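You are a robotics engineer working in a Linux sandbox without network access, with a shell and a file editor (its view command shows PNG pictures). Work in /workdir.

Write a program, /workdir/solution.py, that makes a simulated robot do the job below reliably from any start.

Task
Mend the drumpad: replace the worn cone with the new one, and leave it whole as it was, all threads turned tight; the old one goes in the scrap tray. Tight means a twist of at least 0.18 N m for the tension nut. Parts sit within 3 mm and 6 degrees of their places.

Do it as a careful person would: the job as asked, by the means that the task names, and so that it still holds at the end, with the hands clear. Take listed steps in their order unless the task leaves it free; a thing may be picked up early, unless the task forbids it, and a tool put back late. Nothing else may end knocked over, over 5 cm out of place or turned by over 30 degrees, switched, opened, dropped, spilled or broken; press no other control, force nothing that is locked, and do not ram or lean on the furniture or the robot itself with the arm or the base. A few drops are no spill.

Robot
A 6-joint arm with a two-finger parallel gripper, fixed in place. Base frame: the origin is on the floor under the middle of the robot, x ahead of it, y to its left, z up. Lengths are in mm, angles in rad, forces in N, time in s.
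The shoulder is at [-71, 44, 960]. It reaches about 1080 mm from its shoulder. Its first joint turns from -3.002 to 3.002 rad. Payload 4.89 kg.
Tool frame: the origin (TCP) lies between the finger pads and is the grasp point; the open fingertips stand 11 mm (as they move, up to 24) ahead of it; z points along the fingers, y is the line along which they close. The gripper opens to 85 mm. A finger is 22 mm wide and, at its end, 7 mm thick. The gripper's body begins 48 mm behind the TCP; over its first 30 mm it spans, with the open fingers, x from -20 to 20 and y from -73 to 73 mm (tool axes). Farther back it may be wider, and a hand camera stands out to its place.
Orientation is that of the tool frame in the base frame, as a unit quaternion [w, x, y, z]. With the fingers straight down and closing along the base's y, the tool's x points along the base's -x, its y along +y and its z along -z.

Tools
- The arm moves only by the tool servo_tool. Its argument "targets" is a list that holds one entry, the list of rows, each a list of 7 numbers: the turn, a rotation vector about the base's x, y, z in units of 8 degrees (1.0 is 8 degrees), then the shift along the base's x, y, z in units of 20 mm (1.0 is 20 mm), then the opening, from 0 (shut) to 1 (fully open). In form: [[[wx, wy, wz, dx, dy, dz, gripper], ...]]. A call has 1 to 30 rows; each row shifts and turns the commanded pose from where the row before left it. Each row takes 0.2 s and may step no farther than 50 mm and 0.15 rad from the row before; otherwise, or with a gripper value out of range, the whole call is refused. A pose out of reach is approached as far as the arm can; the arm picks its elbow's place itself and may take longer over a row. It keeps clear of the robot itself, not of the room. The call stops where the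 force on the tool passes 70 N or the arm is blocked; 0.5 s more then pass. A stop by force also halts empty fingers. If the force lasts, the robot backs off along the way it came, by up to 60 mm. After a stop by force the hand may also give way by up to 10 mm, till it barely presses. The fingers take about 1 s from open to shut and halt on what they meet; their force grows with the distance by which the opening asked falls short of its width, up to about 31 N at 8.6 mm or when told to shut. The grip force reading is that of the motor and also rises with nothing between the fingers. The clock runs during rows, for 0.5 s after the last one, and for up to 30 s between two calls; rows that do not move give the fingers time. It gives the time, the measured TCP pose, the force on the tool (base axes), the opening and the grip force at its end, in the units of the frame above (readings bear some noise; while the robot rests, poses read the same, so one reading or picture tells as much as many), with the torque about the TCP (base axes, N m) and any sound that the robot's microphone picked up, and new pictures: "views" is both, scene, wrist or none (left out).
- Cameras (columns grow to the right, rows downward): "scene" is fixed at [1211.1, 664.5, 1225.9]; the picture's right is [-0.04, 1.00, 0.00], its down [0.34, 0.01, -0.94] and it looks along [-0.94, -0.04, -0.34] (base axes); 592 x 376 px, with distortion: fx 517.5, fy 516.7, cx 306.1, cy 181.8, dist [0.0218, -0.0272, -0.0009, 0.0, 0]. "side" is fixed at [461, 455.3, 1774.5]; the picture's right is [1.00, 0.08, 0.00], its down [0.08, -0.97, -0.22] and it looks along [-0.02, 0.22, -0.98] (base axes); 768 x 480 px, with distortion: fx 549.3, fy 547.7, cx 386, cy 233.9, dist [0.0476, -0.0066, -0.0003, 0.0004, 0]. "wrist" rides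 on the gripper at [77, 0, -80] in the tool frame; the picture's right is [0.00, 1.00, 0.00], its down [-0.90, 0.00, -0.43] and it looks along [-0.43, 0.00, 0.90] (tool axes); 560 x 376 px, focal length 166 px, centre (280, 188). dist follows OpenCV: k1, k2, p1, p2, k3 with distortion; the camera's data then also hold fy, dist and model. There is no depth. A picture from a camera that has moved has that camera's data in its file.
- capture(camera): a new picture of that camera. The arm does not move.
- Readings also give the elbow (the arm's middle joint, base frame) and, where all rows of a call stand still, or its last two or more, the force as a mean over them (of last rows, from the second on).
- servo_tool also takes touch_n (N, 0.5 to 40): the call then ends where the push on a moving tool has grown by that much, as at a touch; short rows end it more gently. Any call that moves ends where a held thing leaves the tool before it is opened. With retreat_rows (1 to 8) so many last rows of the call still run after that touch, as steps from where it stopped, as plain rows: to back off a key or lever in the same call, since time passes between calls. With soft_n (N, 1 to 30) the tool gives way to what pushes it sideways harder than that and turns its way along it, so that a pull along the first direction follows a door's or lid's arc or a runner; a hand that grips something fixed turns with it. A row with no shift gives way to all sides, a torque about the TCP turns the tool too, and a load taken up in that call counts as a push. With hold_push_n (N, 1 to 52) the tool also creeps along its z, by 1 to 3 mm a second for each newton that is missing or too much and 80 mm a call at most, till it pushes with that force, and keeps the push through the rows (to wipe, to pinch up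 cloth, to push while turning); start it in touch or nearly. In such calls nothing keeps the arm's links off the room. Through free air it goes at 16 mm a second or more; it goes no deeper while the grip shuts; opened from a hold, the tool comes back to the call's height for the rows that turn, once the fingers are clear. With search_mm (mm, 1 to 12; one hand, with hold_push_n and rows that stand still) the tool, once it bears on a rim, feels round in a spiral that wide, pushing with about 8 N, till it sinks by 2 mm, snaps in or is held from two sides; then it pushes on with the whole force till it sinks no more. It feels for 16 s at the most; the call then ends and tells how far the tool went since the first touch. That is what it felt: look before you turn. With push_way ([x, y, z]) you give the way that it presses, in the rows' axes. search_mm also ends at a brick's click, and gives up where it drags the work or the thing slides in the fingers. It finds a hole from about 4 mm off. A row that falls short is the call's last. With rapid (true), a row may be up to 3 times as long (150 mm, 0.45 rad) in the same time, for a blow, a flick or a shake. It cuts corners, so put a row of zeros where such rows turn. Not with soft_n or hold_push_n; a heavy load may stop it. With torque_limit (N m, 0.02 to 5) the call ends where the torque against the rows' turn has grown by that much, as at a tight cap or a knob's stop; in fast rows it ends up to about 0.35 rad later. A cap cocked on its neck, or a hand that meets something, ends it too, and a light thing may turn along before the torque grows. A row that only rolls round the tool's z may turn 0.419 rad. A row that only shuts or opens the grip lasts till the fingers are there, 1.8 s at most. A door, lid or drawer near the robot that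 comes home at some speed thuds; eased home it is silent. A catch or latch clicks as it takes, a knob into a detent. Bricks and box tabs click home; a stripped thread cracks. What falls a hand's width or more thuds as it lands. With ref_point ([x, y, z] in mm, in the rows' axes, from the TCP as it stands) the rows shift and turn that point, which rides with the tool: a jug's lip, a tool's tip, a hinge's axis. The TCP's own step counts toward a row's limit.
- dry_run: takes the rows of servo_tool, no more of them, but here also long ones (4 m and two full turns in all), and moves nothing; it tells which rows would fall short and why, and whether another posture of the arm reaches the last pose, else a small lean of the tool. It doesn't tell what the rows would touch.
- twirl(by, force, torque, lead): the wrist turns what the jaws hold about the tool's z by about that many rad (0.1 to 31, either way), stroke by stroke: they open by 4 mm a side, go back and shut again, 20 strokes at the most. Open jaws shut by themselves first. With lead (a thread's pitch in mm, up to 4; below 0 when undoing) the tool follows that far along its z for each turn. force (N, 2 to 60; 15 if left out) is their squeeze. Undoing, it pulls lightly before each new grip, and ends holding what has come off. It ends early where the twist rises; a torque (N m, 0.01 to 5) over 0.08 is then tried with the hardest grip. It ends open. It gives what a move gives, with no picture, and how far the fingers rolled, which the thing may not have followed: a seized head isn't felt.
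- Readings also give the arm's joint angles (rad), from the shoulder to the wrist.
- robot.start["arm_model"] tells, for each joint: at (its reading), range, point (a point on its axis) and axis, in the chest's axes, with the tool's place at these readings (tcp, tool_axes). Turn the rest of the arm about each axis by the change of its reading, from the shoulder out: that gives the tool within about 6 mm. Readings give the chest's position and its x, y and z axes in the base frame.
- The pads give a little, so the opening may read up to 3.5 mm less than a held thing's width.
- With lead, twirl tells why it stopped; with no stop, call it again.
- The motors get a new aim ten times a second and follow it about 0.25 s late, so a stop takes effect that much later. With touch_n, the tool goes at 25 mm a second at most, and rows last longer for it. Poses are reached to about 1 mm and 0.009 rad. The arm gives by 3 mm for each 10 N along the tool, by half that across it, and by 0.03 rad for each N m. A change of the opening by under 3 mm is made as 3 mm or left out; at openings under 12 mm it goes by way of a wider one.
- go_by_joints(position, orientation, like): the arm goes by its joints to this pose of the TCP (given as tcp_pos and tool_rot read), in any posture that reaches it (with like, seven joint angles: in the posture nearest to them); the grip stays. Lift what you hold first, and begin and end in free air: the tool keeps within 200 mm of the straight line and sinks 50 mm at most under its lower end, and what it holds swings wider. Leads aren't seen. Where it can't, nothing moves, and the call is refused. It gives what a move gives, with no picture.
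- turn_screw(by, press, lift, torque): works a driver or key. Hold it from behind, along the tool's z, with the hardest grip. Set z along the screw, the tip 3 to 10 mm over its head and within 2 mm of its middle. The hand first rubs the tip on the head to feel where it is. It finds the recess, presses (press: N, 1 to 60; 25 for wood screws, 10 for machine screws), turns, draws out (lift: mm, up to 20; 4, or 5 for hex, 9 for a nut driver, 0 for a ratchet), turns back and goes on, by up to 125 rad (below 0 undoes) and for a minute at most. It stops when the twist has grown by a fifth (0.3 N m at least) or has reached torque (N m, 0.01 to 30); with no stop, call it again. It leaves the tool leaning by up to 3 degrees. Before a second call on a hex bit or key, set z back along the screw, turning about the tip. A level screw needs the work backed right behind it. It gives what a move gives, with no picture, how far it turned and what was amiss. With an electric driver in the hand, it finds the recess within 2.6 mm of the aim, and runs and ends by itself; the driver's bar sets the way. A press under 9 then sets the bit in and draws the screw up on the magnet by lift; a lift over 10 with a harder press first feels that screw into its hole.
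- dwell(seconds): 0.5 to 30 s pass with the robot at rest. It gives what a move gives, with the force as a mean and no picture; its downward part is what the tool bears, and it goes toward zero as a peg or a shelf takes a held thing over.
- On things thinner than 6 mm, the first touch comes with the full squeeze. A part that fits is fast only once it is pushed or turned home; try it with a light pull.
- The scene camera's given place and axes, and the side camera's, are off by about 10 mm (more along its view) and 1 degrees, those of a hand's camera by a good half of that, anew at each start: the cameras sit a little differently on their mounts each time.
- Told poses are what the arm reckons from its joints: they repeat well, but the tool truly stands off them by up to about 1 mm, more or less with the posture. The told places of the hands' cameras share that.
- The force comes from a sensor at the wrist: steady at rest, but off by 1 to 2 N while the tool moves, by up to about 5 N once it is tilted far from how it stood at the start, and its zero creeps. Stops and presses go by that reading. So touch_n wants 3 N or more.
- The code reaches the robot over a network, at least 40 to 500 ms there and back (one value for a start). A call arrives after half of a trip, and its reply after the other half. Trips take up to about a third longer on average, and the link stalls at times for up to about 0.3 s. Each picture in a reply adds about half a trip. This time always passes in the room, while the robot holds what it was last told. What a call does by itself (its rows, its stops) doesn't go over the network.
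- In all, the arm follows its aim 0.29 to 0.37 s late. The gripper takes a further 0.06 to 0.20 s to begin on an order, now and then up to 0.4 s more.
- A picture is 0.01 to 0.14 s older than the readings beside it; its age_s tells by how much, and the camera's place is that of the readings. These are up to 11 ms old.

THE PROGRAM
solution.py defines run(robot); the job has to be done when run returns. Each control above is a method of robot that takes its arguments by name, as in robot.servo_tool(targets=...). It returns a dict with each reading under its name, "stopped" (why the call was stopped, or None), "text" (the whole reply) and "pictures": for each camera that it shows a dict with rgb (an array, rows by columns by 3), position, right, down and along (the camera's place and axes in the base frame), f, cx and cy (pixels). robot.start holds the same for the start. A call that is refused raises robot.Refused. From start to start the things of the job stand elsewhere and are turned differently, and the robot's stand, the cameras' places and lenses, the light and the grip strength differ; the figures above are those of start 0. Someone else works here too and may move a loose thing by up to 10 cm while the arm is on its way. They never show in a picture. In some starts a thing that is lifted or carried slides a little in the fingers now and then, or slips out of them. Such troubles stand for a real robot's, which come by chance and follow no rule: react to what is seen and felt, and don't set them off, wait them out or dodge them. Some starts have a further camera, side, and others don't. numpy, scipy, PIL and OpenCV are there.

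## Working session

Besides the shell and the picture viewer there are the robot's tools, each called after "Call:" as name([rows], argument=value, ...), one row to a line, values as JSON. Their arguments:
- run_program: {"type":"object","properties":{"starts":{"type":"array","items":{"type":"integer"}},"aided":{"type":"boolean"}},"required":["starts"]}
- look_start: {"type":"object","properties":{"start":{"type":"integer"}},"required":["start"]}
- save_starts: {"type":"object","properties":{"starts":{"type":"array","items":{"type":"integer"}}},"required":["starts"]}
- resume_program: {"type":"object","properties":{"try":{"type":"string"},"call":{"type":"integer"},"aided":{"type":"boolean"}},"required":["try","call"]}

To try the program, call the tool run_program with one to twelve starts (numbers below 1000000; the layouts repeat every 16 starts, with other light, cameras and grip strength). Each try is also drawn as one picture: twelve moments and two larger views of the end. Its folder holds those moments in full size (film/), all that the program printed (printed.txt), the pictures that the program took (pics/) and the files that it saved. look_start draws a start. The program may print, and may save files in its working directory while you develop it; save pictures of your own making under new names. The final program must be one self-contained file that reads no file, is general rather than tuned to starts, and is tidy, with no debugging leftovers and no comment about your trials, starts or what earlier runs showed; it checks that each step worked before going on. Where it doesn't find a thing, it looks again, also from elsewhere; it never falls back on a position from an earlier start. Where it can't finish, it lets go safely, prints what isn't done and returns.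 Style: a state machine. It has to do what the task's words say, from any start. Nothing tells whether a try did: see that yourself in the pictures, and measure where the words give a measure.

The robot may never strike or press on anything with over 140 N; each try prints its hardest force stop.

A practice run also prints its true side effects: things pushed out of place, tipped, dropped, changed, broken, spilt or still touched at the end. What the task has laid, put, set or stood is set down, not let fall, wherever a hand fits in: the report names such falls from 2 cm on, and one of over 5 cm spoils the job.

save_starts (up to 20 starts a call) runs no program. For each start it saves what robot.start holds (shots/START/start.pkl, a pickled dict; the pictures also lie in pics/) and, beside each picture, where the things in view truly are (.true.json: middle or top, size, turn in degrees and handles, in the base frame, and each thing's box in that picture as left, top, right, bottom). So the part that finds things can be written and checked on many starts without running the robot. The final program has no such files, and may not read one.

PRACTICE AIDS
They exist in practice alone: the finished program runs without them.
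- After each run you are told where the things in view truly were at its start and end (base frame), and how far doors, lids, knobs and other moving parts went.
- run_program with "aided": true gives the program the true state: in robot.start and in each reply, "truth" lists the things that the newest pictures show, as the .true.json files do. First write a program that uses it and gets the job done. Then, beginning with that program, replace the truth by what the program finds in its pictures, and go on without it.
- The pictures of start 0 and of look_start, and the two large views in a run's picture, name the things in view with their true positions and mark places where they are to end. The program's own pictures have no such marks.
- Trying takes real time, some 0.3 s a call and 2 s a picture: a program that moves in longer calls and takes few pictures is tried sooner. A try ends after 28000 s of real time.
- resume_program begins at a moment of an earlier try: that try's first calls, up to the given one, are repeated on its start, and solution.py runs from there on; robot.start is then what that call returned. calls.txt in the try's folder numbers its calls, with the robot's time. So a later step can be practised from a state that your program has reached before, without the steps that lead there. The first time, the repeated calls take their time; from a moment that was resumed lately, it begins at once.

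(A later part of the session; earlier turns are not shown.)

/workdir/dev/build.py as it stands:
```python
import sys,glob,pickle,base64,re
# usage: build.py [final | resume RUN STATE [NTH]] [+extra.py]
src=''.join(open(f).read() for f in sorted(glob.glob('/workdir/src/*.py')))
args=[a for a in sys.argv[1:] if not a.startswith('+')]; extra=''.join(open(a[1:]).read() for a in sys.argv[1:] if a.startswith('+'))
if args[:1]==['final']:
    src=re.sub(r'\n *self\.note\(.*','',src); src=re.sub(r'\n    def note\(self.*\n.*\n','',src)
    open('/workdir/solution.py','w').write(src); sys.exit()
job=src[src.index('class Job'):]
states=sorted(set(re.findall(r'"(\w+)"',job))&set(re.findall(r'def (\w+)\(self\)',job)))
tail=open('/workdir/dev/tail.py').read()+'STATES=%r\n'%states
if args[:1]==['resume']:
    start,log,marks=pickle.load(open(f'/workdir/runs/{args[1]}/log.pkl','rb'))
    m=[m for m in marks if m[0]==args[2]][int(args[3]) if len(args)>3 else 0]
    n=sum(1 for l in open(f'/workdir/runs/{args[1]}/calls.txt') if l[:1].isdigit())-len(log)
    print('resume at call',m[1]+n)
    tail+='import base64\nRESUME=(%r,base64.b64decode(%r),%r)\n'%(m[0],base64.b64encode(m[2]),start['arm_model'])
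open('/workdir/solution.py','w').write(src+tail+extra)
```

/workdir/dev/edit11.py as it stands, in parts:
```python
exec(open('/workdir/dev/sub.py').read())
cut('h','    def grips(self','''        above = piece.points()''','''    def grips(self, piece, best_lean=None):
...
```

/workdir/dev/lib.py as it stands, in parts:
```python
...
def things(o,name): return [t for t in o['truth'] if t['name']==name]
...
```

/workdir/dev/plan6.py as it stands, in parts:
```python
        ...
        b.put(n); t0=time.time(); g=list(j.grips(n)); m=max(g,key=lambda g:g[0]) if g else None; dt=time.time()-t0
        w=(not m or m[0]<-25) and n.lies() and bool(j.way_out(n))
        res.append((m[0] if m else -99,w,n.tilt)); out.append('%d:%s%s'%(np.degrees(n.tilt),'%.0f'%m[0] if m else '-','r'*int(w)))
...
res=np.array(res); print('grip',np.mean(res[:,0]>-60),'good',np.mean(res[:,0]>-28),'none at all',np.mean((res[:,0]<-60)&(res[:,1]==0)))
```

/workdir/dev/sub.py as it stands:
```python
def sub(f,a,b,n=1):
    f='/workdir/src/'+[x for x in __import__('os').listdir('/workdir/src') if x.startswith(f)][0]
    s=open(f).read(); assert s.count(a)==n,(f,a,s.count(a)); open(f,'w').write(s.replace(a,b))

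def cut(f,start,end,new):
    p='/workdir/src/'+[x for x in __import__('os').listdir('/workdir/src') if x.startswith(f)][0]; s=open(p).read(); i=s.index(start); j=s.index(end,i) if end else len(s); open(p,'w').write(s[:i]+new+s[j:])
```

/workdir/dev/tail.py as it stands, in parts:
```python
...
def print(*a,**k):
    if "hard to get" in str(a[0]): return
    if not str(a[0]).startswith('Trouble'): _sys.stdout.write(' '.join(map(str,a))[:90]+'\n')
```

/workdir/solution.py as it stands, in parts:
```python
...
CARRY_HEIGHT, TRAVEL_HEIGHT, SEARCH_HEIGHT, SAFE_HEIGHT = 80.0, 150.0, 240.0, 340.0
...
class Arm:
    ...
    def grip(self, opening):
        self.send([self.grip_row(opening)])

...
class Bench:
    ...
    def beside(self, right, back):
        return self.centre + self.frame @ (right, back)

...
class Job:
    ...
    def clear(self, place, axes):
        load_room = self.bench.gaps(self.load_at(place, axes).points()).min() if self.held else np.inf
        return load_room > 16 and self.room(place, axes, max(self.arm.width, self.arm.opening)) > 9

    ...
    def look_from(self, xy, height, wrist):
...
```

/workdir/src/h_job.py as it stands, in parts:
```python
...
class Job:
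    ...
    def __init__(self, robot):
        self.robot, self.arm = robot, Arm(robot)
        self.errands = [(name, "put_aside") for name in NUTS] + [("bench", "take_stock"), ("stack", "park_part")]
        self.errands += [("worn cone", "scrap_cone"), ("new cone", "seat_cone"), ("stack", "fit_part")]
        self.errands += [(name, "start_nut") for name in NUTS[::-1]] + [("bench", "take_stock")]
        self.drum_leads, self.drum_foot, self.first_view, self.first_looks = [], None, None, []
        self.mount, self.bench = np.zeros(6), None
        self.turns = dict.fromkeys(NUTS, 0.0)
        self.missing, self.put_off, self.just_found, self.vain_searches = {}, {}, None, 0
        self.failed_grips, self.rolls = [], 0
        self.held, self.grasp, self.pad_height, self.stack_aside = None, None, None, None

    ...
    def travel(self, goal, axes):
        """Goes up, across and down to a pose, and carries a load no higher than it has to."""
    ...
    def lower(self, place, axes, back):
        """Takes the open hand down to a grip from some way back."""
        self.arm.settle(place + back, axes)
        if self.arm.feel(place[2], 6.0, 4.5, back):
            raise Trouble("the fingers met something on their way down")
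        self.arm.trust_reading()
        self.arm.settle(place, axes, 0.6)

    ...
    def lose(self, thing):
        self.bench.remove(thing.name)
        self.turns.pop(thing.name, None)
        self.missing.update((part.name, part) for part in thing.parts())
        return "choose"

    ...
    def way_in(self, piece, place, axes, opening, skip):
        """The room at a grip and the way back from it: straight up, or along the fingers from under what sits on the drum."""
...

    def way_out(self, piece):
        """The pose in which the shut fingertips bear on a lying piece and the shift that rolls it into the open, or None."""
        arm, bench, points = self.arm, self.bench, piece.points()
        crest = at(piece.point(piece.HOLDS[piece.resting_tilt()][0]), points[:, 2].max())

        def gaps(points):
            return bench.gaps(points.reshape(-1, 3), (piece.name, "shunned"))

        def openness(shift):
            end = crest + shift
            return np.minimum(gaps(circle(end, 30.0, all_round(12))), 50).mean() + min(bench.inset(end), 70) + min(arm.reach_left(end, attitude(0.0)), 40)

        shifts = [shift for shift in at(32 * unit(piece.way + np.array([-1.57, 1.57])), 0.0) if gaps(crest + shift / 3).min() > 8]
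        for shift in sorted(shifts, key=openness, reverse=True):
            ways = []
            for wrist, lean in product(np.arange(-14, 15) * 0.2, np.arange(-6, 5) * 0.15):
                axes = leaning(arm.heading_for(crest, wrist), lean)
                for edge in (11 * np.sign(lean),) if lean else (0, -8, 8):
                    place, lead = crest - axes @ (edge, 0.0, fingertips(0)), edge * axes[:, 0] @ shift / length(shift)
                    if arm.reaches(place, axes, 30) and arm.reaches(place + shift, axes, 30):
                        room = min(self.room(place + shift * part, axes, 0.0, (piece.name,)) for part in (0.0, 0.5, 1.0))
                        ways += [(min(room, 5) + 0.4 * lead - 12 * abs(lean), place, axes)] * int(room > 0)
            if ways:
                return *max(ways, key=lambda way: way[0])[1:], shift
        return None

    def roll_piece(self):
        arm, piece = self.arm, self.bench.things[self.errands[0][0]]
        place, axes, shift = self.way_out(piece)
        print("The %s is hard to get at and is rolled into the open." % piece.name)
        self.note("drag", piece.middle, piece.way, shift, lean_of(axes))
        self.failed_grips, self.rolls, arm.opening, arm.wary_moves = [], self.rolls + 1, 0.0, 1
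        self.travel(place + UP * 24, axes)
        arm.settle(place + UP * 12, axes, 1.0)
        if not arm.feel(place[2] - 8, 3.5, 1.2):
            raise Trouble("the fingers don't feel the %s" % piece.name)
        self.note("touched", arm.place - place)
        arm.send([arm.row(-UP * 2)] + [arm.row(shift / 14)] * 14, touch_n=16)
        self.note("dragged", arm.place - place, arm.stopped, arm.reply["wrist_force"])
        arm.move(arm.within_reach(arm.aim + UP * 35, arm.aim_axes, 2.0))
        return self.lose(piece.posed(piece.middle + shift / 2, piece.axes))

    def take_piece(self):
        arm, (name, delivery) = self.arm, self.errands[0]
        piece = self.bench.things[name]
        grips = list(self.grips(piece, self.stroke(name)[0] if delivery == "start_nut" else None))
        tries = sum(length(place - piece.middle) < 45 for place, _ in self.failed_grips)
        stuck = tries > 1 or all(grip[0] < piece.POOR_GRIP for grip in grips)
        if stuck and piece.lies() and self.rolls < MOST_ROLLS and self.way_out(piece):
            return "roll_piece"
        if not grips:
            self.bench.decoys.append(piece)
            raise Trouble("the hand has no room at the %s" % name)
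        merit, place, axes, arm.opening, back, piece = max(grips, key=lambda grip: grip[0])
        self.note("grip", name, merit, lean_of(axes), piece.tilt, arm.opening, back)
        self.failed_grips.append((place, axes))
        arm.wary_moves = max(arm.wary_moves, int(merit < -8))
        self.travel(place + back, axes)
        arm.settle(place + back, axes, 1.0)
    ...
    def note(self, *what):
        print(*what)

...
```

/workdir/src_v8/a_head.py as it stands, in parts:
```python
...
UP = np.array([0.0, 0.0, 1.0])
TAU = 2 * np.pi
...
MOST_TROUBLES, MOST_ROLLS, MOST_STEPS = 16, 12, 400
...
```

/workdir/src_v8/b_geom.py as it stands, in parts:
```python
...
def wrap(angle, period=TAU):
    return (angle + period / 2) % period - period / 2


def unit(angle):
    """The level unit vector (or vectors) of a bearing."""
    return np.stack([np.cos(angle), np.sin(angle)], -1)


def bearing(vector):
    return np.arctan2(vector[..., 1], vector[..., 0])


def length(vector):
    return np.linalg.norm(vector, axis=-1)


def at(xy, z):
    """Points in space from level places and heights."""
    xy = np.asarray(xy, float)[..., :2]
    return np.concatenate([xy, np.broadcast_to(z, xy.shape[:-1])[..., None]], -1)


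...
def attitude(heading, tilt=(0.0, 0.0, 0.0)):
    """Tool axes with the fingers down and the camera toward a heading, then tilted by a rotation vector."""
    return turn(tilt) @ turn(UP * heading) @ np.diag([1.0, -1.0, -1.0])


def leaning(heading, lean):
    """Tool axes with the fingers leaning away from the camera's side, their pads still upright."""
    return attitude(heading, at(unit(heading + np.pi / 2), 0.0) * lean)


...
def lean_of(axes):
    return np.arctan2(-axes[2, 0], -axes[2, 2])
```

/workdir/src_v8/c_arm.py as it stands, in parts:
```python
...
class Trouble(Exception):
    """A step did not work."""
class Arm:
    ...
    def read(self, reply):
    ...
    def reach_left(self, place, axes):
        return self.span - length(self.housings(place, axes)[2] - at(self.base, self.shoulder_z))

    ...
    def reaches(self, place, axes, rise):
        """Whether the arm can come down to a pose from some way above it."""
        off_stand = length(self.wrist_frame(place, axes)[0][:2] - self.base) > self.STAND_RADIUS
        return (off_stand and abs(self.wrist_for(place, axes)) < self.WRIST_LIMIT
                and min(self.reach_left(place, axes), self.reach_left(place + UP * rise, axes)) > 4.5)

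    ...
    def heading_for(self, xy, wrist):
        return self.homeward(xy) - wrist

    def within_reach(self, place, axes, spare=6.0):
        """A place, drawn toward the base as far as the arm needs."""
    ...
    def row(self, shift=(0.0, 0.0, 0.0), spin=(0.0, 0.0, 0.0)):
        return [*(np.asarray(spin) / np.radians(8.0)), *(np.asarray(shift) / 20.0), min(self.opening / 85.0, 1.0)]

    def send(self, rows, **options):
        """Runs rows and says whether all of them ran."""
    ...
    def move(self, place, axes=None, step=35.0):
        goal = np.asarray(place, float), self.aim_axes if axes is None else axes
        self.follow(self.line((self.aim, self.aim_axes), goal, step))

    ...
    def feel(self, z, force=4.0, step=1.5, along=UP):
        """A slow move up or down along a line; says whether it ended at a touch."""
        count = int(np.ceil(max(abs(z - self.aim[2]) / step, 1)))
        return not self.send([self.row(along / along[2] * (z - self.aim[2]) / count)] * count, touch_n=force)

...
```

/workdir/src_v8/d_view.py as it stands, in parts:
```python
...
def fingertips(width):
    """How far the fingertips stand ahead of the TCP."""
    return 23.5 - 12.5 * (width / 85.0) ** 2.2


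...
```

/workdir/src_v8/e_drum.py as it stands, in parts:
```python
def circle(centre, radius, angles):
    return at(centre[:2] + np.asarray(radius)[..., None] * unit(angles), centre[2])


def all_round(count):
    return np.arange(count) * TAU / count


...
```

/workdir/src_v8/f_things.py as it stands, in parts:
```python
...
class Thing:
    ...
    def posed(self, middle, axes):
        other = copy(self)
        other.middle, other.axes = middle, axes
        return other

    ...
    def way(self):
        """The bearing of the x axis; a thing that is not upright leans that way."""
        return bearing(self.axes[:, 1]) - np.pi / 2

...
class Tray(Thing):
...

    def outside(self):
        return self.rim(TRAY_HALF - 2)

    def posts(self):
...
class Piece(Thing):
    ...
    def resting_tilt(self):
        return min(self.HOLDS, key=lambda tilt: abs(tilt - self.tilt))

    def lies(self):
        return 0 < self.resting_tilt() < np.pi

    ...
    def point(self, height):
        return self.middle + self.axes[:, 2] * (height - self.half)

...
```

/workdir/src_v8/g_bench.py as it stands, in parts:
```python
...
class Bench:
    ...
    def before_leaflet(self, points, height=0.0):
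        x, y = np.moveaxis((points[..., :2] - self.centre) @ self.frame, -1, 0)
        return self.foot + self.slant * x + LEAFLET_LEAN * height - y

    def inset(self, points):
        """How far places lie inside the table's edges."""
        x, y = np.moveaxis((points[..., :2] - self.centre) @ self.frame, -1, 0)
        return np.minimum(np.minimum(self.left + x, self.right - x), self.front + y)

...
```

```bash
cd /workdir; python - <<'E'
exec(open('dev/sub.py').read())
cut('h','    def way_out(self, piece):','    def take_piece(self):','''    def way_out(self, piece):
        """The pose in which the shut fingertips bear on a piece, the way back from it and the shift that draws it into the open, or None."""
        arm, bench, points, skip = self.arm, self.bench, piece.points(), (piece.name, "shunned")

        def gap(shift):
            return bench.gaps(points + shift, skip, True).min()

        def merit(shift):
            end, rolling = piece.middle + shift, piece.lies() and abs(shift @ piece.axes[:, 1]) > 0.8 * length(shift)
            openness = np.minimum(bench.gaps(circle(end, 30.0, all_round(12)), skip), 50).mean()
            return openness + min(bench.inset(end), 70) + min(arm.reach_left(end, attitude(0.0)), 40) + 6 * rolling

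        shifts = [shift for shift in at(32 * unit(piece.way + all_round(12)), 0.0)
                  if min(gap(shift * part) for part in (0.2, 0.5, 1.0)) > min(gap(0.0), 3) - 2 and merit(shift) > merit(shift / 99) - 3]
        bearings = []
        for crest, wrist, lean in product(piece.crests(), np.arange(-14, 15) * 0.2, np.arange(-5, 5) * 0.17):
            axes = leaning(arm.heading_for(crest, wrist), lean)
            for edge in (11 * np.sign(lean),) if lean else (0, -8, 8):
                place = crest - axes @ (edge, 0.0, fingertips(0))
                if arm.reaches(place, axes, 45) and (way := self.way_in(piece, place, axes, 0.0, skip))[0] > 0:
                    bearings.append((place, axes, edge, *way))
        for shift in sorted(shifts, key=merit, reverse=True):
            ways = [(min(room, 5) + 0.4 * edge * axes[:, 0] @ shift / length(shift) - 12 * abs(lean_of(axes)) + place[2] / 2, place, axes, back)
                    for place, axes, edge, room, back in bearings if arm.reaches(place + shift, axes, 45)
                    and min(self.room(place + shift / 2, axes, 0.0, skip, True), self.way_in(piece, place + shift, axes, 0.0, skip)[0]) > 0]
            if ways:
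                return *max(ways, key=lambda way: way[0])[1:], shift
        return None

    def drag_piece(self):
        arm, piece = self.arm, self.bench.things[self.errands[0][0]]
        place, axes, back, shift = self.way_out(piece)
        print("The %s is hard to get at and is drawn into the open." % piece.name)
        self.note("drag", piece.middle, piece.way, shift, lean_of(axes), back, place[2] - self.bench.table)
        self.failed_grips, self.drags, arm.opening, arm.wary_moves = [], self.drags + 1, 0.0, 1
        self.travel(place + UP * 5 + back, axes)
        self.lower(place + UP * 5, axes, back)
        if not arm.feel(place[2] - 6, 3.5, 1.2):
            raise Trouble("the fingers don't feel the %s" % piece.name)
        self.note("touched", arm.place - place)
        arm.send([arm.row(-UP * 2)] + [arm.row(shift / 14)] * 14, touch_n=16)
        self.note("dragged", arm.place - place, arm.stopped, arm.reply["wrist_force"])
        arm.move(arm.aim + UP * 6)
        arm.move(arm.within_reach(arm.aim + back, arm.aim_axes, 2.0), step=10.0)
        return self.lose(piece.posed(piece.middle + shift / 2, piece.axes))

''')
sub('h','''        if stuck and piece.lies() and self.rolls < MOST_ROLLS and self.way_out(piece):
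            return "roll_piece"
''','''        if stuck and (piece.lies() or not grips) and self.drags < MOST_DRAGS and self.way_out(piece):
            return "drag_piece"
''')
sub('h','self.failed_grips, self.rolls = [], 0','self.failed_grips, self.drags = [], 0')
sub('a','MOST_ROLLS','MOST_DRAGS')
sub('f','''    def outside(self):
        return np.vstack([at(radius * unit(all_round(12)), height - self.half) for radius, height in self.PROFILE])
''','''    def crests(self):
        """Points on top of the piece on which a fingertip can bear."""
        top = self.points()[:, 2].max()
        if not self.lies():
            return [at(self.middle, top)]
        low = self.point(self.HOLDS[self.resting_tilt()][0])
        return [at(low, top), self.point(5.0) + UP * self.radii[0]]

    def outside(self):
        return np.vstack([at(radius * unit(all_round(12)), height - self.half) for radius, height in self.PROFILE])
''')
E
sed -i 's/w=(not m or m\[0\]<-25) and n.lies() and bool(j.way_out(n))/t0=time.time(); w=(not m or m[0]<-25) and bool(j.way_out(n)); dt=time.time()-t0/' dev/plan6.py; tail -3 dev/plan6.py | cut -c1-100; timeout 570 python dev/plan6.py
```

```text
        res.append((m[0] if m else -99,w,n.tilt)); out.append('%d:%s%s'%(np.degrees(n.tilt),'%.0f'%m
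    print(i,' '.join(out),'%.1f'%dt)
res=np.array(res); print('grip',np.mean(res[:,0]>-60),'good',np.mean(res[:,0]>-28),'none at all',np.
0 76:5 76:- 0:-33r 76:- 76:-r 76:-32r 76:- 76:-18 0.0
1 76:- 76:- 76:-2 76:-r 180:14 180:12 180:-6 0:- 0.4
2 76:-33r 76:-23 76:-11 76:-r 76:-r 76:-38r 180:-2 180:-4 0.0
3 76:-61r 0:-3 179:-17 0:-1 76:-13 180:-14 76:-r 180:- 0.4
4 76:-r 0:10 76:-r 76:-21 76:-43r 76:-9 76:-r 0:-28 0.7
5 76:-20 180:5 76:-r 76:-r 76:-52r 0:2 76:-15 76:4 0.0
6 76:-r 76:-r 76:7 76:- 76:-18 76:- 76:-27r 76:- 1.6
7 76:-40r 76:- 76:3 76:- 76:- 180:-3 76:- 76:-50 0.7
8 180:-24 76:-r 180:-43r 76:-39r 180:-4 76:-r 76:-49r 76:-r 1.4
9 76:-16 76:-r 76:-15 76:-25 180:- 76:6 76:- 76:-r 1.3
10 76:-26r 76:- 76:-16 0:- 180:- 76:-15 76:5 76:4 0.0
11 180:-0 76:- 76:- 76:9 76:-r 76:-r 180:- 76:- 1.2
12 76:-20 76:-42r 76:-19 76:-15 76:- 180:-24 76:-45r 180:-r 0.5
13 180:-19 76:-12 76:-r 76:-r 76:-51r 76:- 76:-10 0:1 0.0
14 0:-4 76:- 76:-27r 76:- 76:-51r 76:-41r 0:-33r 76:-r 0.9
15 76:-16 76:-4 76:-r 76:-r 76:- 180:12 76:- 76:- 1.2
grip 0.5625 good 0.4296875 none at all 0.234375
```

```bash
cd /workdir; python - <<'E'
s=open('dev/plan6.py').read()
s=s.replace("        res.append(","""        if not w and not m:
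            d=n.middle[:2]-b.centre; pts=n.points(); skip=(n.name,'shunned')
            gap=lambda s:b.gaps(pts+s,skip,True).min()
            sh=[s for s in at(32*unit(n.way+all_round(12)),0.) if min(gap(s*p) for p in (.2,.5,1))>min(gap(0.),3)-2]
            best=-99; nr=0
            for crest,wrist,lean in product(n.crests(),np.arange(-14,15)*.2,np.arange(-5,5)*.17):
                ax=leaning(j.arm.heading_for(crest,wrist),lean)
                for e in (11*np.sign(lean),) if lean else (0,-8,8):
                    p=crest-ax@(e,0,fingertips(0))
                    if j.arm.reaches(p,ax,45): nr+=1; best=max(best,j.way_in(n,p,ax,0.,skip)[0])
            print('   r %.0f ang %.0f lug %.0f tilt %.0f way-out %.0f gap %.1f shifts %d reach %d room %.1f leaflet %.0f'%(length(d),np.degrees(wrap(bearing(d)-b.back)),np.degrees(wrap(bearing(d)-b.back,TAU/3)),np.degrees(n.tilt),np.degrees(wrap(n.way-bearing(d))),gap(0.),len(sh),nr,best,b.before_leaflet(n.middle)))
        res.append(""")
open('dev/plan7.py','w').write(s)
E
timeout 570 python dev/plan7.py | grep '^   r'
```

```text
   r 89 ang 17 lug 17 tilt 76 way-out 76 gap -2.2 shifts 4 reach 608 room -2.8 leaflet 84
   r 105 ang -107 lug 13 tilt 76 way-out 20 gap -1.2 shifts 5 reach 452 room 2.4 leaflet 201
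   r 124 ang -108 lug 12 tilt 76 way-out -108 gap 1.6 shifts 8 reach 346 room 1.5 leaflet 208
   r 88 ang -83 lug 37 tilt 76 way-out 71 gap 0.2 shifts 6 reach 172 room -3.7 leaflet 152
   r 111 ang -109 lug 11 tilt 76 way-out 43 gap -5.8 shifts 7 reach 172 room -2.4 leaflet 199
   r 89 ang -76 lug 44 tilt 0 way-out -17 gap -0.7 shifts 6 reach 81 room -3.9 leaflet 142
   r 93 ang -39 lug -39 tilt 180 way-out -90 gap 2.9 shifts 7 reach 109 room -3.0 leaflet 112
   r 94 ang -93 lug 27 tilt 76 way-out -52 gap 2.0 shifts 6 reach 579 room -0.7 leaflet 153
   r 94 ang -82 lug 38 tilt 76 way-out -105 gap 1.2 shifts 6 reach 569 room -1.4 leaflet 136
   r 91 ang 89 lug -31 tilt 76 way-out 64 gap 1.1 shifts 6 reach 696 room -0.2 leaflet 148
   r 112 ang -11 lug -11 tilt 76 way-out 59 gap -1.3 shifts 3 reach 352 room 3.4 leaflet 25
   r 100 ang -83 lug 37 tilt 76 way-out -167 gap 2.7 shifts 7 reach 183 room -2.2 leaflet 123
   r 92 ang -25 lug -25 tilt 76 way-out -90 gap 2.4 shifts 6 reach 323 room -2.8 leaflet 52
   r 98 ang -60 lug -60 tilt 76 way-out 127 gap 0.5 shifts 7 reach 179 room -2.6 leaflet 86
   r 90 ang -95 lug 25 tilt 180 way-out -120 gap 0.5 shifts 6 reach 234 room -3.6 leaflet 176
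   r 99 ang -104 lug 16 tilt 76 way-out 64 gap -1.3 shifts 5 reach 471 room -0.4 leaflet 192
   r 98 ang -73 lug 47 tilt 76 way-out 161 gap -0.5 shifts 6 reach 134 room -1.7 leaflet 110
   r 89 ang -65 lug 55 tilt 0 way-out 135 gap -0.6 shifts 6 reach 72 room -3.5 leaflet 100
   r 90 ang 108 lug -12 tilt 180 way-out -139 gap -3.7 shifts 5 reach 324 room -2.3 leaflet 166
   r 93 ang -88 lug 32 tilt 76 way-out -56 gap 1.4 shifts 6 reach 576 room -1.3 leaflet 154
   r 89 ang -51 lug -51 tilt 76 way-out -78 gap 1.0 shifts 6 reach 572 room -2.8 leaflet 101
   r 101 ang -108 lug 12 tilt 180 way-out 30 gap -1.8 shifts 6 reach 295 room -3.9 leaflet 188
   r 92 ang -80 lug 40 tilt 76 way-out -60 gap 1.3 shifts 7 reach 568 room -0.8 leaflet 141
   r 108 ang -111 lug 9 tilt 76 way-out 28 gap -6.9 shifts 6 reach 292 room -0.6 leaflet 203
   r 93 ang -72 lug 48 tilt 76 way-out 101 gap 1.6 shifts 7 reach 550 room -2.4 leaflet 101
   r 91 ang -68 lug 52 tilt 76 way-out -67 gap 1.9 shifts 6 reach 413 room -2.1 leaflet 116
   r 91 ang -28 lug -28 tilt 76 way-out -67 gap 2.2 shifts 5 reach 490 room -2.1 leaflet 69
   r 91 ang -135 lug -15 tilt 76 way-out -85 gap -4.7 shifts 4 reach 601 room -1.3 leaflet 241
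   r 102 ang -15 lug -15 tilt 76 way-out 70 gap -4.3 shifts 6 reach 546 room -0.2 leaflet 79
   r 101 ang -107 lug 13 tilt 76 way-out 159 gap 2.0 shifts 5 reach 542 room -1.4 leaflet 206
```

```bash
cd /workdir; python - <<'E'
exec(open('dev/sub.py').read())
sub('h','self.way_in(piece, place, axes, 0.0, skip))[0] > 0:','self.way_in(piece, place, axes, 0.0, skip))[0] > -3.5:')
sub('h','''            ways = [(min(room, 5) + 0.4 * edge * axes[:, 0] @ shift / length(shift) - 12 * abs(lean_of(axes)) + place[2] / 2, place, axes, back)
                    for place, axes, edge, room, back in bearings if arm.reaches(place + shift, axes, 45)
                    and min(self.room(place + shift / 2, axes, 0.0, skip, True), self.way_in(piece, place + shift, axes, 0.0, skip)[0]) > 0]
            if ways:
                return *max(ways, key=lambda way: way[0])[1:], shift
        return None
''','''            for place, axes, edge, room, back in bearings:
                if arm.reaches(place + shift, axes, 45):
                    room = min(room, self.room(place + shift / 2, axes, 0.0, skip, True), self.way_in(piece, place + shift, axes, 0.0, skip)[0])
                    lead = edge * axes[:, 0] @ shift / length(shift)
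                    flaws = 12 * abs(lean_of(axes)) - 0.4 * lead - place[2] / 2 - min(room, 5) - 6 * min(room - 1, 0)
                    ways += [(merit(shift) - flaws, place, axes, back, shift)] * int(room > -3.5)
        return max(ways, key=lambda way: way[0])[1:] if ways else None
''')
sub('h','''        for shift in sorted(shifts, key=merit, reverse=True):
''','''        bearings, ways = sorted(bearings, key=lambda way: -way[3])[:120], []
        for shift in shifts:
''')
E
timeout 570 python dev/plan7.py
```

```text
   r 105 ang -107 lug 13 tilt 76 way-out 20 gap -1.2 shifts 5 reach 452 room 2.4 leaflet 201
0 76:5 76:-r 0:-33r 76:- 76:-r 76:-32r 76:-r 76:-18 0.0
   r 88 ang -83 lug 37 tilt 76 way-out 71 gap 0.2 shifts 6 reach 172 room -3.7 leaflet 152
   r 89 ang -76 lug 44 tilt 0 way-out -17 gap -0.7 shifts 6 reach 81 room -3.9 leaflet 142
1 76:- 76:-r 76:-2 76:-r 180:14 180:12 180:-6 0:- 0.3
2 76:-33r 76:-23 76:-11 76:-r 76:-r 76:-38r 180:-2 180:-4 0.0
3 76:-61r 0:-3 179:-17 0:-1 76:-13 180:-14 76:-r 180:-r 0.5
4 76:-r 0:10 76:-r 76:-21 76:-43r 76:-9 76:-r 0:-28r 1.6
5 76:-20 180:5 76:-r 76:-r 76:-52r 0:2 76:-15 76:4 0.0
6 76:-r 76:-r 76:7 76:-r 76:-18 76:-r 76:-27r 76:-r 3.1
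   r 112 ang -11 lug -11 tilt 76 way-out 59 gap -1.3 shifts 3 reach 352 room 3.4 leaflet 25
7 76:-40r 76:- 76:3 76:-r 76:-r 180:-3 76:-r 76:-50r 0.8
8 180:-24 76:-r 180:-43r 76:-39r 180:-4 76:-r 76:-49r 76:-r 2.3
   r 90 ang -95 lug 25 tilt 180 way-out -120 gap 0.5 shifts 6 reach 234 room -3.6 leaflet 176
9 76:-16 76:-r 76:-15 76:-25 180:- 76:6 76:-r 76:-r 2.2
   r 98 ang -73 lug 47 tilt 76 way-out 161 gap -0.5 shifts 6 reach 134 room -1.7 leaflet 110
   r 89 ang -65 lug 55 tilt 0 way-out 135 gap -0.6 shifts 6 reach 72 room -3.5 leaflet 100
10 76:-26r 76:- 76:-16 0:- 180:-r 76:-15 76:5 76:4 0.0
   r 101 ang -108 lug 12 tilt 180 way-out 30 gap -1.8 shifts 6 reach 295 room -3.9 leaflet 188
11 180:-0 76:-r 76:-r 76:9 76:-r 76:-r 180:- 76:-r 2.2
   r 108 ang -111 lug 9 tilt 76 way-out 28 gap -6.9 shifts 6 reach 292 room -0.6 leaflet 203
12 76:-20 76:-42r 76:-19 76:-15 76:- 180:-24 76:-45r 180:-r 0.6
13 180:-19 76:-12 76:-r 76:-r 76:-51r 76:-r 76:-10 0:1 0.0
14 0:-4 76:-r 76:-27r 76:-r 76:-51r 76:-41r 0:-33r 76:-r 1.2
15 76:-16 76:-4 76:-r 76:-r 76:-r 180:12 76:-r 76:-r 1.2
grip 0.5625 good 0.4296875 none at all 0.0703125
```

```bash
cd /workdir; cat > dev/x_drop5.py <<'E'

def HOOK(job):
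    rng=np.random.default_rng(int(abs(job.arm.place.sum())*100)+17)
    arm=job.arm; left={"second nut":5}
    job.errands=[("first nut","put_aside"),("second nut","put_aside")]
    def truth(name):
        for n,k,o in job.robot.log[::-1]:
            if n=='capture': return [(t['centre'],t['tilt'],t['yaw']) for t in o['truth'] if t['name']==name and (t['centre'][2]<810 or name!='tension nut')]
    f0=job.found
    def found(t):
        u=truth(t.name if 'nut' not in t.name else 'tension nut') or [None]
        if u[0] is not None: u=sorted(u,key=lambda x:length(np.array(x[0])-t.middle))
        d=t.middle[:2]-job.bench.centre
        job.note('   TRUTH',str(u[0]),d@job.bench.frame,length(d)); return f0(t)
    job.found=found
    h0=job.hints
    def hints(thing):
        if not isinstance(thing,Nut): yield from h0(thing); return
        b=job.bench; known=[t.middle for t in b.things.values() if isinstance(t,Nut)]
        for xy in (thing.middle[:2],b.beside(-120,-20),b.beside(120,-60)):
            for w in (-1.57,1.57):
                job.look_from(xy,SEARCH_HEIGHT,w)
                u=[np.array(t[0]) for t in truth('tension nut') if min([length(np.array(t[0])-k) for k in known]+[99])>12]
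                if u:
                    job.note('hint',u[0]); yield u[0]+rng.normal(size=3)*2,15; return
    job.hints=hints
    def stop(): job.note('STOP not found'); return None
    job.put_off_nut=stop
    p0=job.put_aside
    def put_aside():
        b=job.bench
        if not left.get(job.held.name) or len(job.robot.log)>650: return p0()
        left[job.held.name]-=1; job.drags=0
        for k in range(3000):
            xy=b.centre+rng.uniform(98,118)*unit(rng.uniform(0,TAU))
            ax=leaning(arm.heading_for(xy,rng.uniform(-2.6,2.6)),lean_of(arm.axes)-(rng.uniform(0.3,0.6) if job.held.tilt<0.3 and lean_of(arm.axes)>-0.2 else 0))
            p=b.point(xy,rng.uniform(60,115))-ax@job.grasp[0]
            if b.inset(xy)>100 and arm.reaches(p,ax,60) and job.clear(p,ax): break
        job.travel(p,ax)
        job.note('DROP',job.held.name,(xy-b.centre)@b.frame,p[2]-b.table); arm.grip(56.)
        return "recover"
    job.put_aside=put_aside
    c0=job.choose
    def choose():
        if not job.errands and not job.missing: return "withdraw"
        if len(job.robot.log)>900: job.note('STOP long'); return None
        return c0()
    job.choose=choose
E
python dev/build.py +dev/x_drop5.py; python -c "import ast;ast.parse(open('/workdir/solution.py').read())"
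```

```text
(no output)
```

Call:
run_program(starts=[176,177,178,179,180,181], aided=true)

```text
start 176: the program ran to its end; ended at 609 s after 229 calls; force stops 0; side effects: none; picture: runs/039_start176/film.png
truly, at the start (base frame, mm): new cone middle [273.0, 581.0, 758.0], turned 146.0 degrees; mesh head middle [436.0, 717.0, 800.0], turned 45.0 degrees; drum hoop middle [428.0, 725.0, 806.0], turned 45.0 degrees; tension nut middle [365.0, 788.0, 817.0], turned 45.0 degrees; tension nut middle [410.0, 620.0, 817.0], turned 45.0 degrees; tension nut middle [532.0, 743.0, 817.0], turned 45.0 degrees; scrap tray top [411.0, 542.0, 744.0], turned 21.0 degrees
truly, at the end (base frame, mm): new cone middle [273.0, 581.0, 758.0], turned 146.0 degrees; mesh head middle [436.0, 717.0, 800.0], turned 45.0 degrees; drum hoop middle [428.0, 725.0, 806.0], turned 45.0 degrees; tension nut middle [295.0, 695.0, 757.0], turned 159.0 degrees; tension nut middle [306.0, 518.0, 757.0], turned 57.0 degrees; tension nut middle [532.0, 743.0, 817.0], turned 45.0 degrees; scrap tray top [413.0, 539.0, 744.0], turned 19.0 degrees; scrap tray middle [413.0, 539.0, 755.0], turned 19.0 degrees; leaflet middle [252.0, 911.0, 873.0], turned 49.0 degrees
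The drumpad is mended.

start 177: the program ran to its end; ended at 1664 s after 720 calls; force stops 0; side effects: none; picture: runs/039_start177/film.png
truly, at the start (base frame, mm): new cone middle [805.0, 383.0, 758.0], turned 97.0 degrees; mesh head middle [865.0, 299.0, 800.0], turned 0.0 degrees; drum hoop middle [865.0, 310.0, 806.0], turned 0.0 degrees; tension nut middle [865.0, 399.0, 817.0], turned 0.0 degrees; tension nut middle [778.0, 249.0, 817.0], turned 0.0 degrees; tension nut middle [952.0, 249.0, 817.0], turned 0.0 degrees; scrap tray top [707.0, 295.0, 744.0], turned -95.0 degrees; scrap tray middle [707.0, 295.0, 755.0], turned -95.0 degrees
truly, at the end (base frame, mm): new cone middle [805.0, 383.0, 758.0], turned 97.0 degrees; mesh head middle [865.0, 299.0, 800.0], turned 0.0 degrees; drum hoop middle [865.0, 310.0, 806.0], turned 0.0 degrees; tension nut middle [735.0, 398.0, 757.0], turned 127.0 degrees; tension nut middle [833.0, 399.0, 751.0], turned -119.0 degrees; tension nut middle [952.0, 249.0, 817.0], turned 0.0 degrees; scrap tray top [707.0, 295.0, 744.0], turned -95.0 degrees; scrap tray middle [707.0, 295.0, 755.0], turned -95.0 degrees; leaflet middle [906.0, 562.0, 873.0], turned 1.0 degrees
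The second nut is nowhere to be seen.
The second nut is nowhere to be seen.
The second nut is nowhere to be seen.
The second nut is nowhere to be seen.
The second nut is nowhere to be seen.
The second nut is nowhere to be seen.
The second nut is nowhere to be seen.
The second nut is nowhere to be seen.
The second nut is nowhere to be seen.
The second nut is nowhere to be seen.
The second nut is nowhere to be seen.
The second nut is nowhere to be seen.
The second nut is nowhere to be seen.
The second nut is nowhere to be seen.
The second nut is nowhere to be seen.
The second nut is nowhere to be seen.
Not done: second nut: put aside

start 178: the program ran to its end; ended at 343 s after 133 calls; force stops 0; side effects: none; picture: runs/039_start178/film.png
truly, at the start (base frame, mm): new cone middle [531.0, 594.0, 758.0], turned -108.0 degrees; mesh head middle [400.0, 682.0, 800.0], turned 45.0 degrees; drum hoop middle [392.0, 690.0, 806.0], turned 45.0 degrees; tension nut middle [330.0, 752.0, 817.0], turned 45.0 degrees; tension nut middle [374.0, 585.0, 817.0], turned 45.0 degrees; tension nut middle [497.0, 708.0, 817.0], turned 45.0 degrees; scrap tray top [298.0, 585.0, 744.0], turned -55.0 degrees
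truly, at the end (base frame, mm): new cone middle [531.0, 594.0, 758.0], turned -108.0 degrees; mesh head middle [400.0, 681.0, 800.0], turned 45.0 degrees; drum hoop middle [392.0, 689.0, 806.0], turned 45.0 degrees; tension nut middle [420.0, 821.0, 757.0], turned 48.0 degrees; tension nut middle [438.0, 759.0, 751.0], turned -138.0 degrees; tension nut middle [497.0, 708.0, 817.0], turned 45.0 degrees; scrap tray top [298.0, 585.0, 744.0], turned -55.0 degrees; leaflet middle [195.0, 833.0, 873.0], turned 45.0 degrees; scrap tray middle [298.0, 585.0, 755.0], turned -55.0 degrees
The second nut is nowhere to be seen.
The second nut is nowhere to be seen.
The second nut is nowhere to be seen.
The second nut is nowhere to be seen.

start 179: the program ran to its end; ended at 1024 s after 380 calls; force stops 1, the hardest at 70 N; side effects: none; picture: runs/039_start179/film.png
truly, at the start (base frame, mm): new cone middle [182.0, 789.0, 758.0], turned 122.0 degrees; mesh head middle [365.0, 788.0, 800.0], turned 45.0 degrees; drum hoop middle [357.0, 796.0, 806.0], turned 45.0 degrees; tension nut middle [294.0, 858.0, 817.0], turned 45.0 degrees; tension nut middle [339.0, 691.0, 817.0], turned 45.0 degrees; tension nut middle [461.0, 814.0, 817.0], turned 45.0 degrees; scrap tray top [276.0, 625.0, 744.0], turned 171.0 degrees; scrap tray middle [276.0, 625.0, 755.0], turned 171.0 degrees
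truly, at the end (base frame, mm): new cone middle [182.0, 789.0, 758.0], turned 122.0 degrees; mesh head middle [365.0, 787.0, 800.0], turned 45.0 degrees; drum hoop middle [357.0, 795.0, 806.0], turned 45.0 degrees; tension nut middle [234.0, 828.0, 757.0], turned 121.0 degrees; tension nut middle [396.0, 645.0, 757.0], turned 159.0 degrees; tension nut middle [461.0, 814.0, 817.0], turned 45.0 degrees; scrap tray top [276.0, 625.0, 744.0], turned 172.0 degrees; scrap tray middle [276.0, 625.0, 755.0], turned 172.0 degrees; leaflet middle [137.0, 952.0, 873.0], turned 48.0 degrees
The drumpad is mended.

start 180: the program ran to its end; ended at 1028 s after 405 calls; force stops 0; side effects: none; picture: runs/039_start180/film.png
truly, at the start (base frame, mm): new cone middle [94.0, 673.0, 758.0], turned 68.0 degrees; mesh head middle [329.0, 752.0, 800.0], turned 45.0 degrees; drum hoop middle [321.0, 760.0, 806.0], turned 45.0 degrees; tension nut middle [259.0, 823.0, 817.0], turned 45.0 degrees; tension nut middle [304.0, 656.0, 817.0], turned 45.0 degrees; tension nut middle [426.0, 778.0, 817.0], turned 45.0 degrees; scrap tray top [231.0, 645.0, 744.0], turned 12.0 degrees; scrap tray middle [231.0, 645.0, 755.0], turned 12.0 degrees
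truly, at the end (base frame, mm): new cone middle [94.0, 673.0, 758.0], turned 68.0 degrees; mesh head middle [329.0, 752.0, 800.0], turned 45.0 degrees; drum hoop middle [321.0, 760.0, 806.0], turned 45.0 degrees; tension nut middle [190.0, 773.0, 757.0], turned 138.0 degrees; tension nut middle [211.0, 582.0, 751.0], turned -125.0 degrees; tension nut middle [426.0, 778.0, 817.0], turned 45.0 degrees; scrap tray top [188.0, 696.0, 744.0], turned 11.0 degrees; scrap tray middle [188.0, 696.0, 755.0], turned 11.0 degrees; leaflet middle [118.0, 922.0, 873.0], turned 44.0 degrees
The second nut is nowhere to be seen.
The drumpad is mended.

start 181: the program ran to its end; ended at 551 s after 235 calls; force stops 0; side effects: none; picture: runs/039_start181/film.png
truly, at the start (base frame, mm): new cone middle [105.0, 609.0, 758.0], turned 37.0 degrees; mesh head middle [294.0, 717.0, 800.0], turned 45.0 degrees; drum hoop middle [286.0, 725.0, 806.0], turned 45.0 degrees; tension nut middle [223.0, 788.0, 817.0], turned 45.0 degrees; tension nut middle [268.0, 620.0, 817.0], turned 45.0 degrees; tension nut middle [391.0, 743.0, 817.0], turned 45.0 degrees; scrap tray top [225.0, 548.0, 744.0], turned 139.0 degrees; scrap tray middle [225.0, 548.0, 755.0], turned 139.0 degrees; leaflet middle [96.0, 892.0, 873.0], turned 49.0 degrees
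truly, at the end (base frame, mm): new cone middle [105.0, 609.0, 758.0], turned 37.0 degrees; mesh head middle [294.0, 717.0, 800.0], turned 45.0 degrees; drum hoop middle [286.0, 725.0, 806.0], turned 45.0 degrees; tension nut middle [273.0, 856.0, 757.0], turned 53.0 degrees; tension nut middle [514.0, 758.0, 757.0], turned 177.0 degrees; tension nut middle [391.0, 743.0, 817.0], turned 45.0 degrees; scrap tray top [225.0, 548.0, 744.0], turned 139.0 degrees; scrap tray middle [225.0, 548.0, 755.0], turned 139.0 degrees; leaflet middle [95.0, 893.0, 873.0], turned 48.0 degrees
The drumpad is mended.
```

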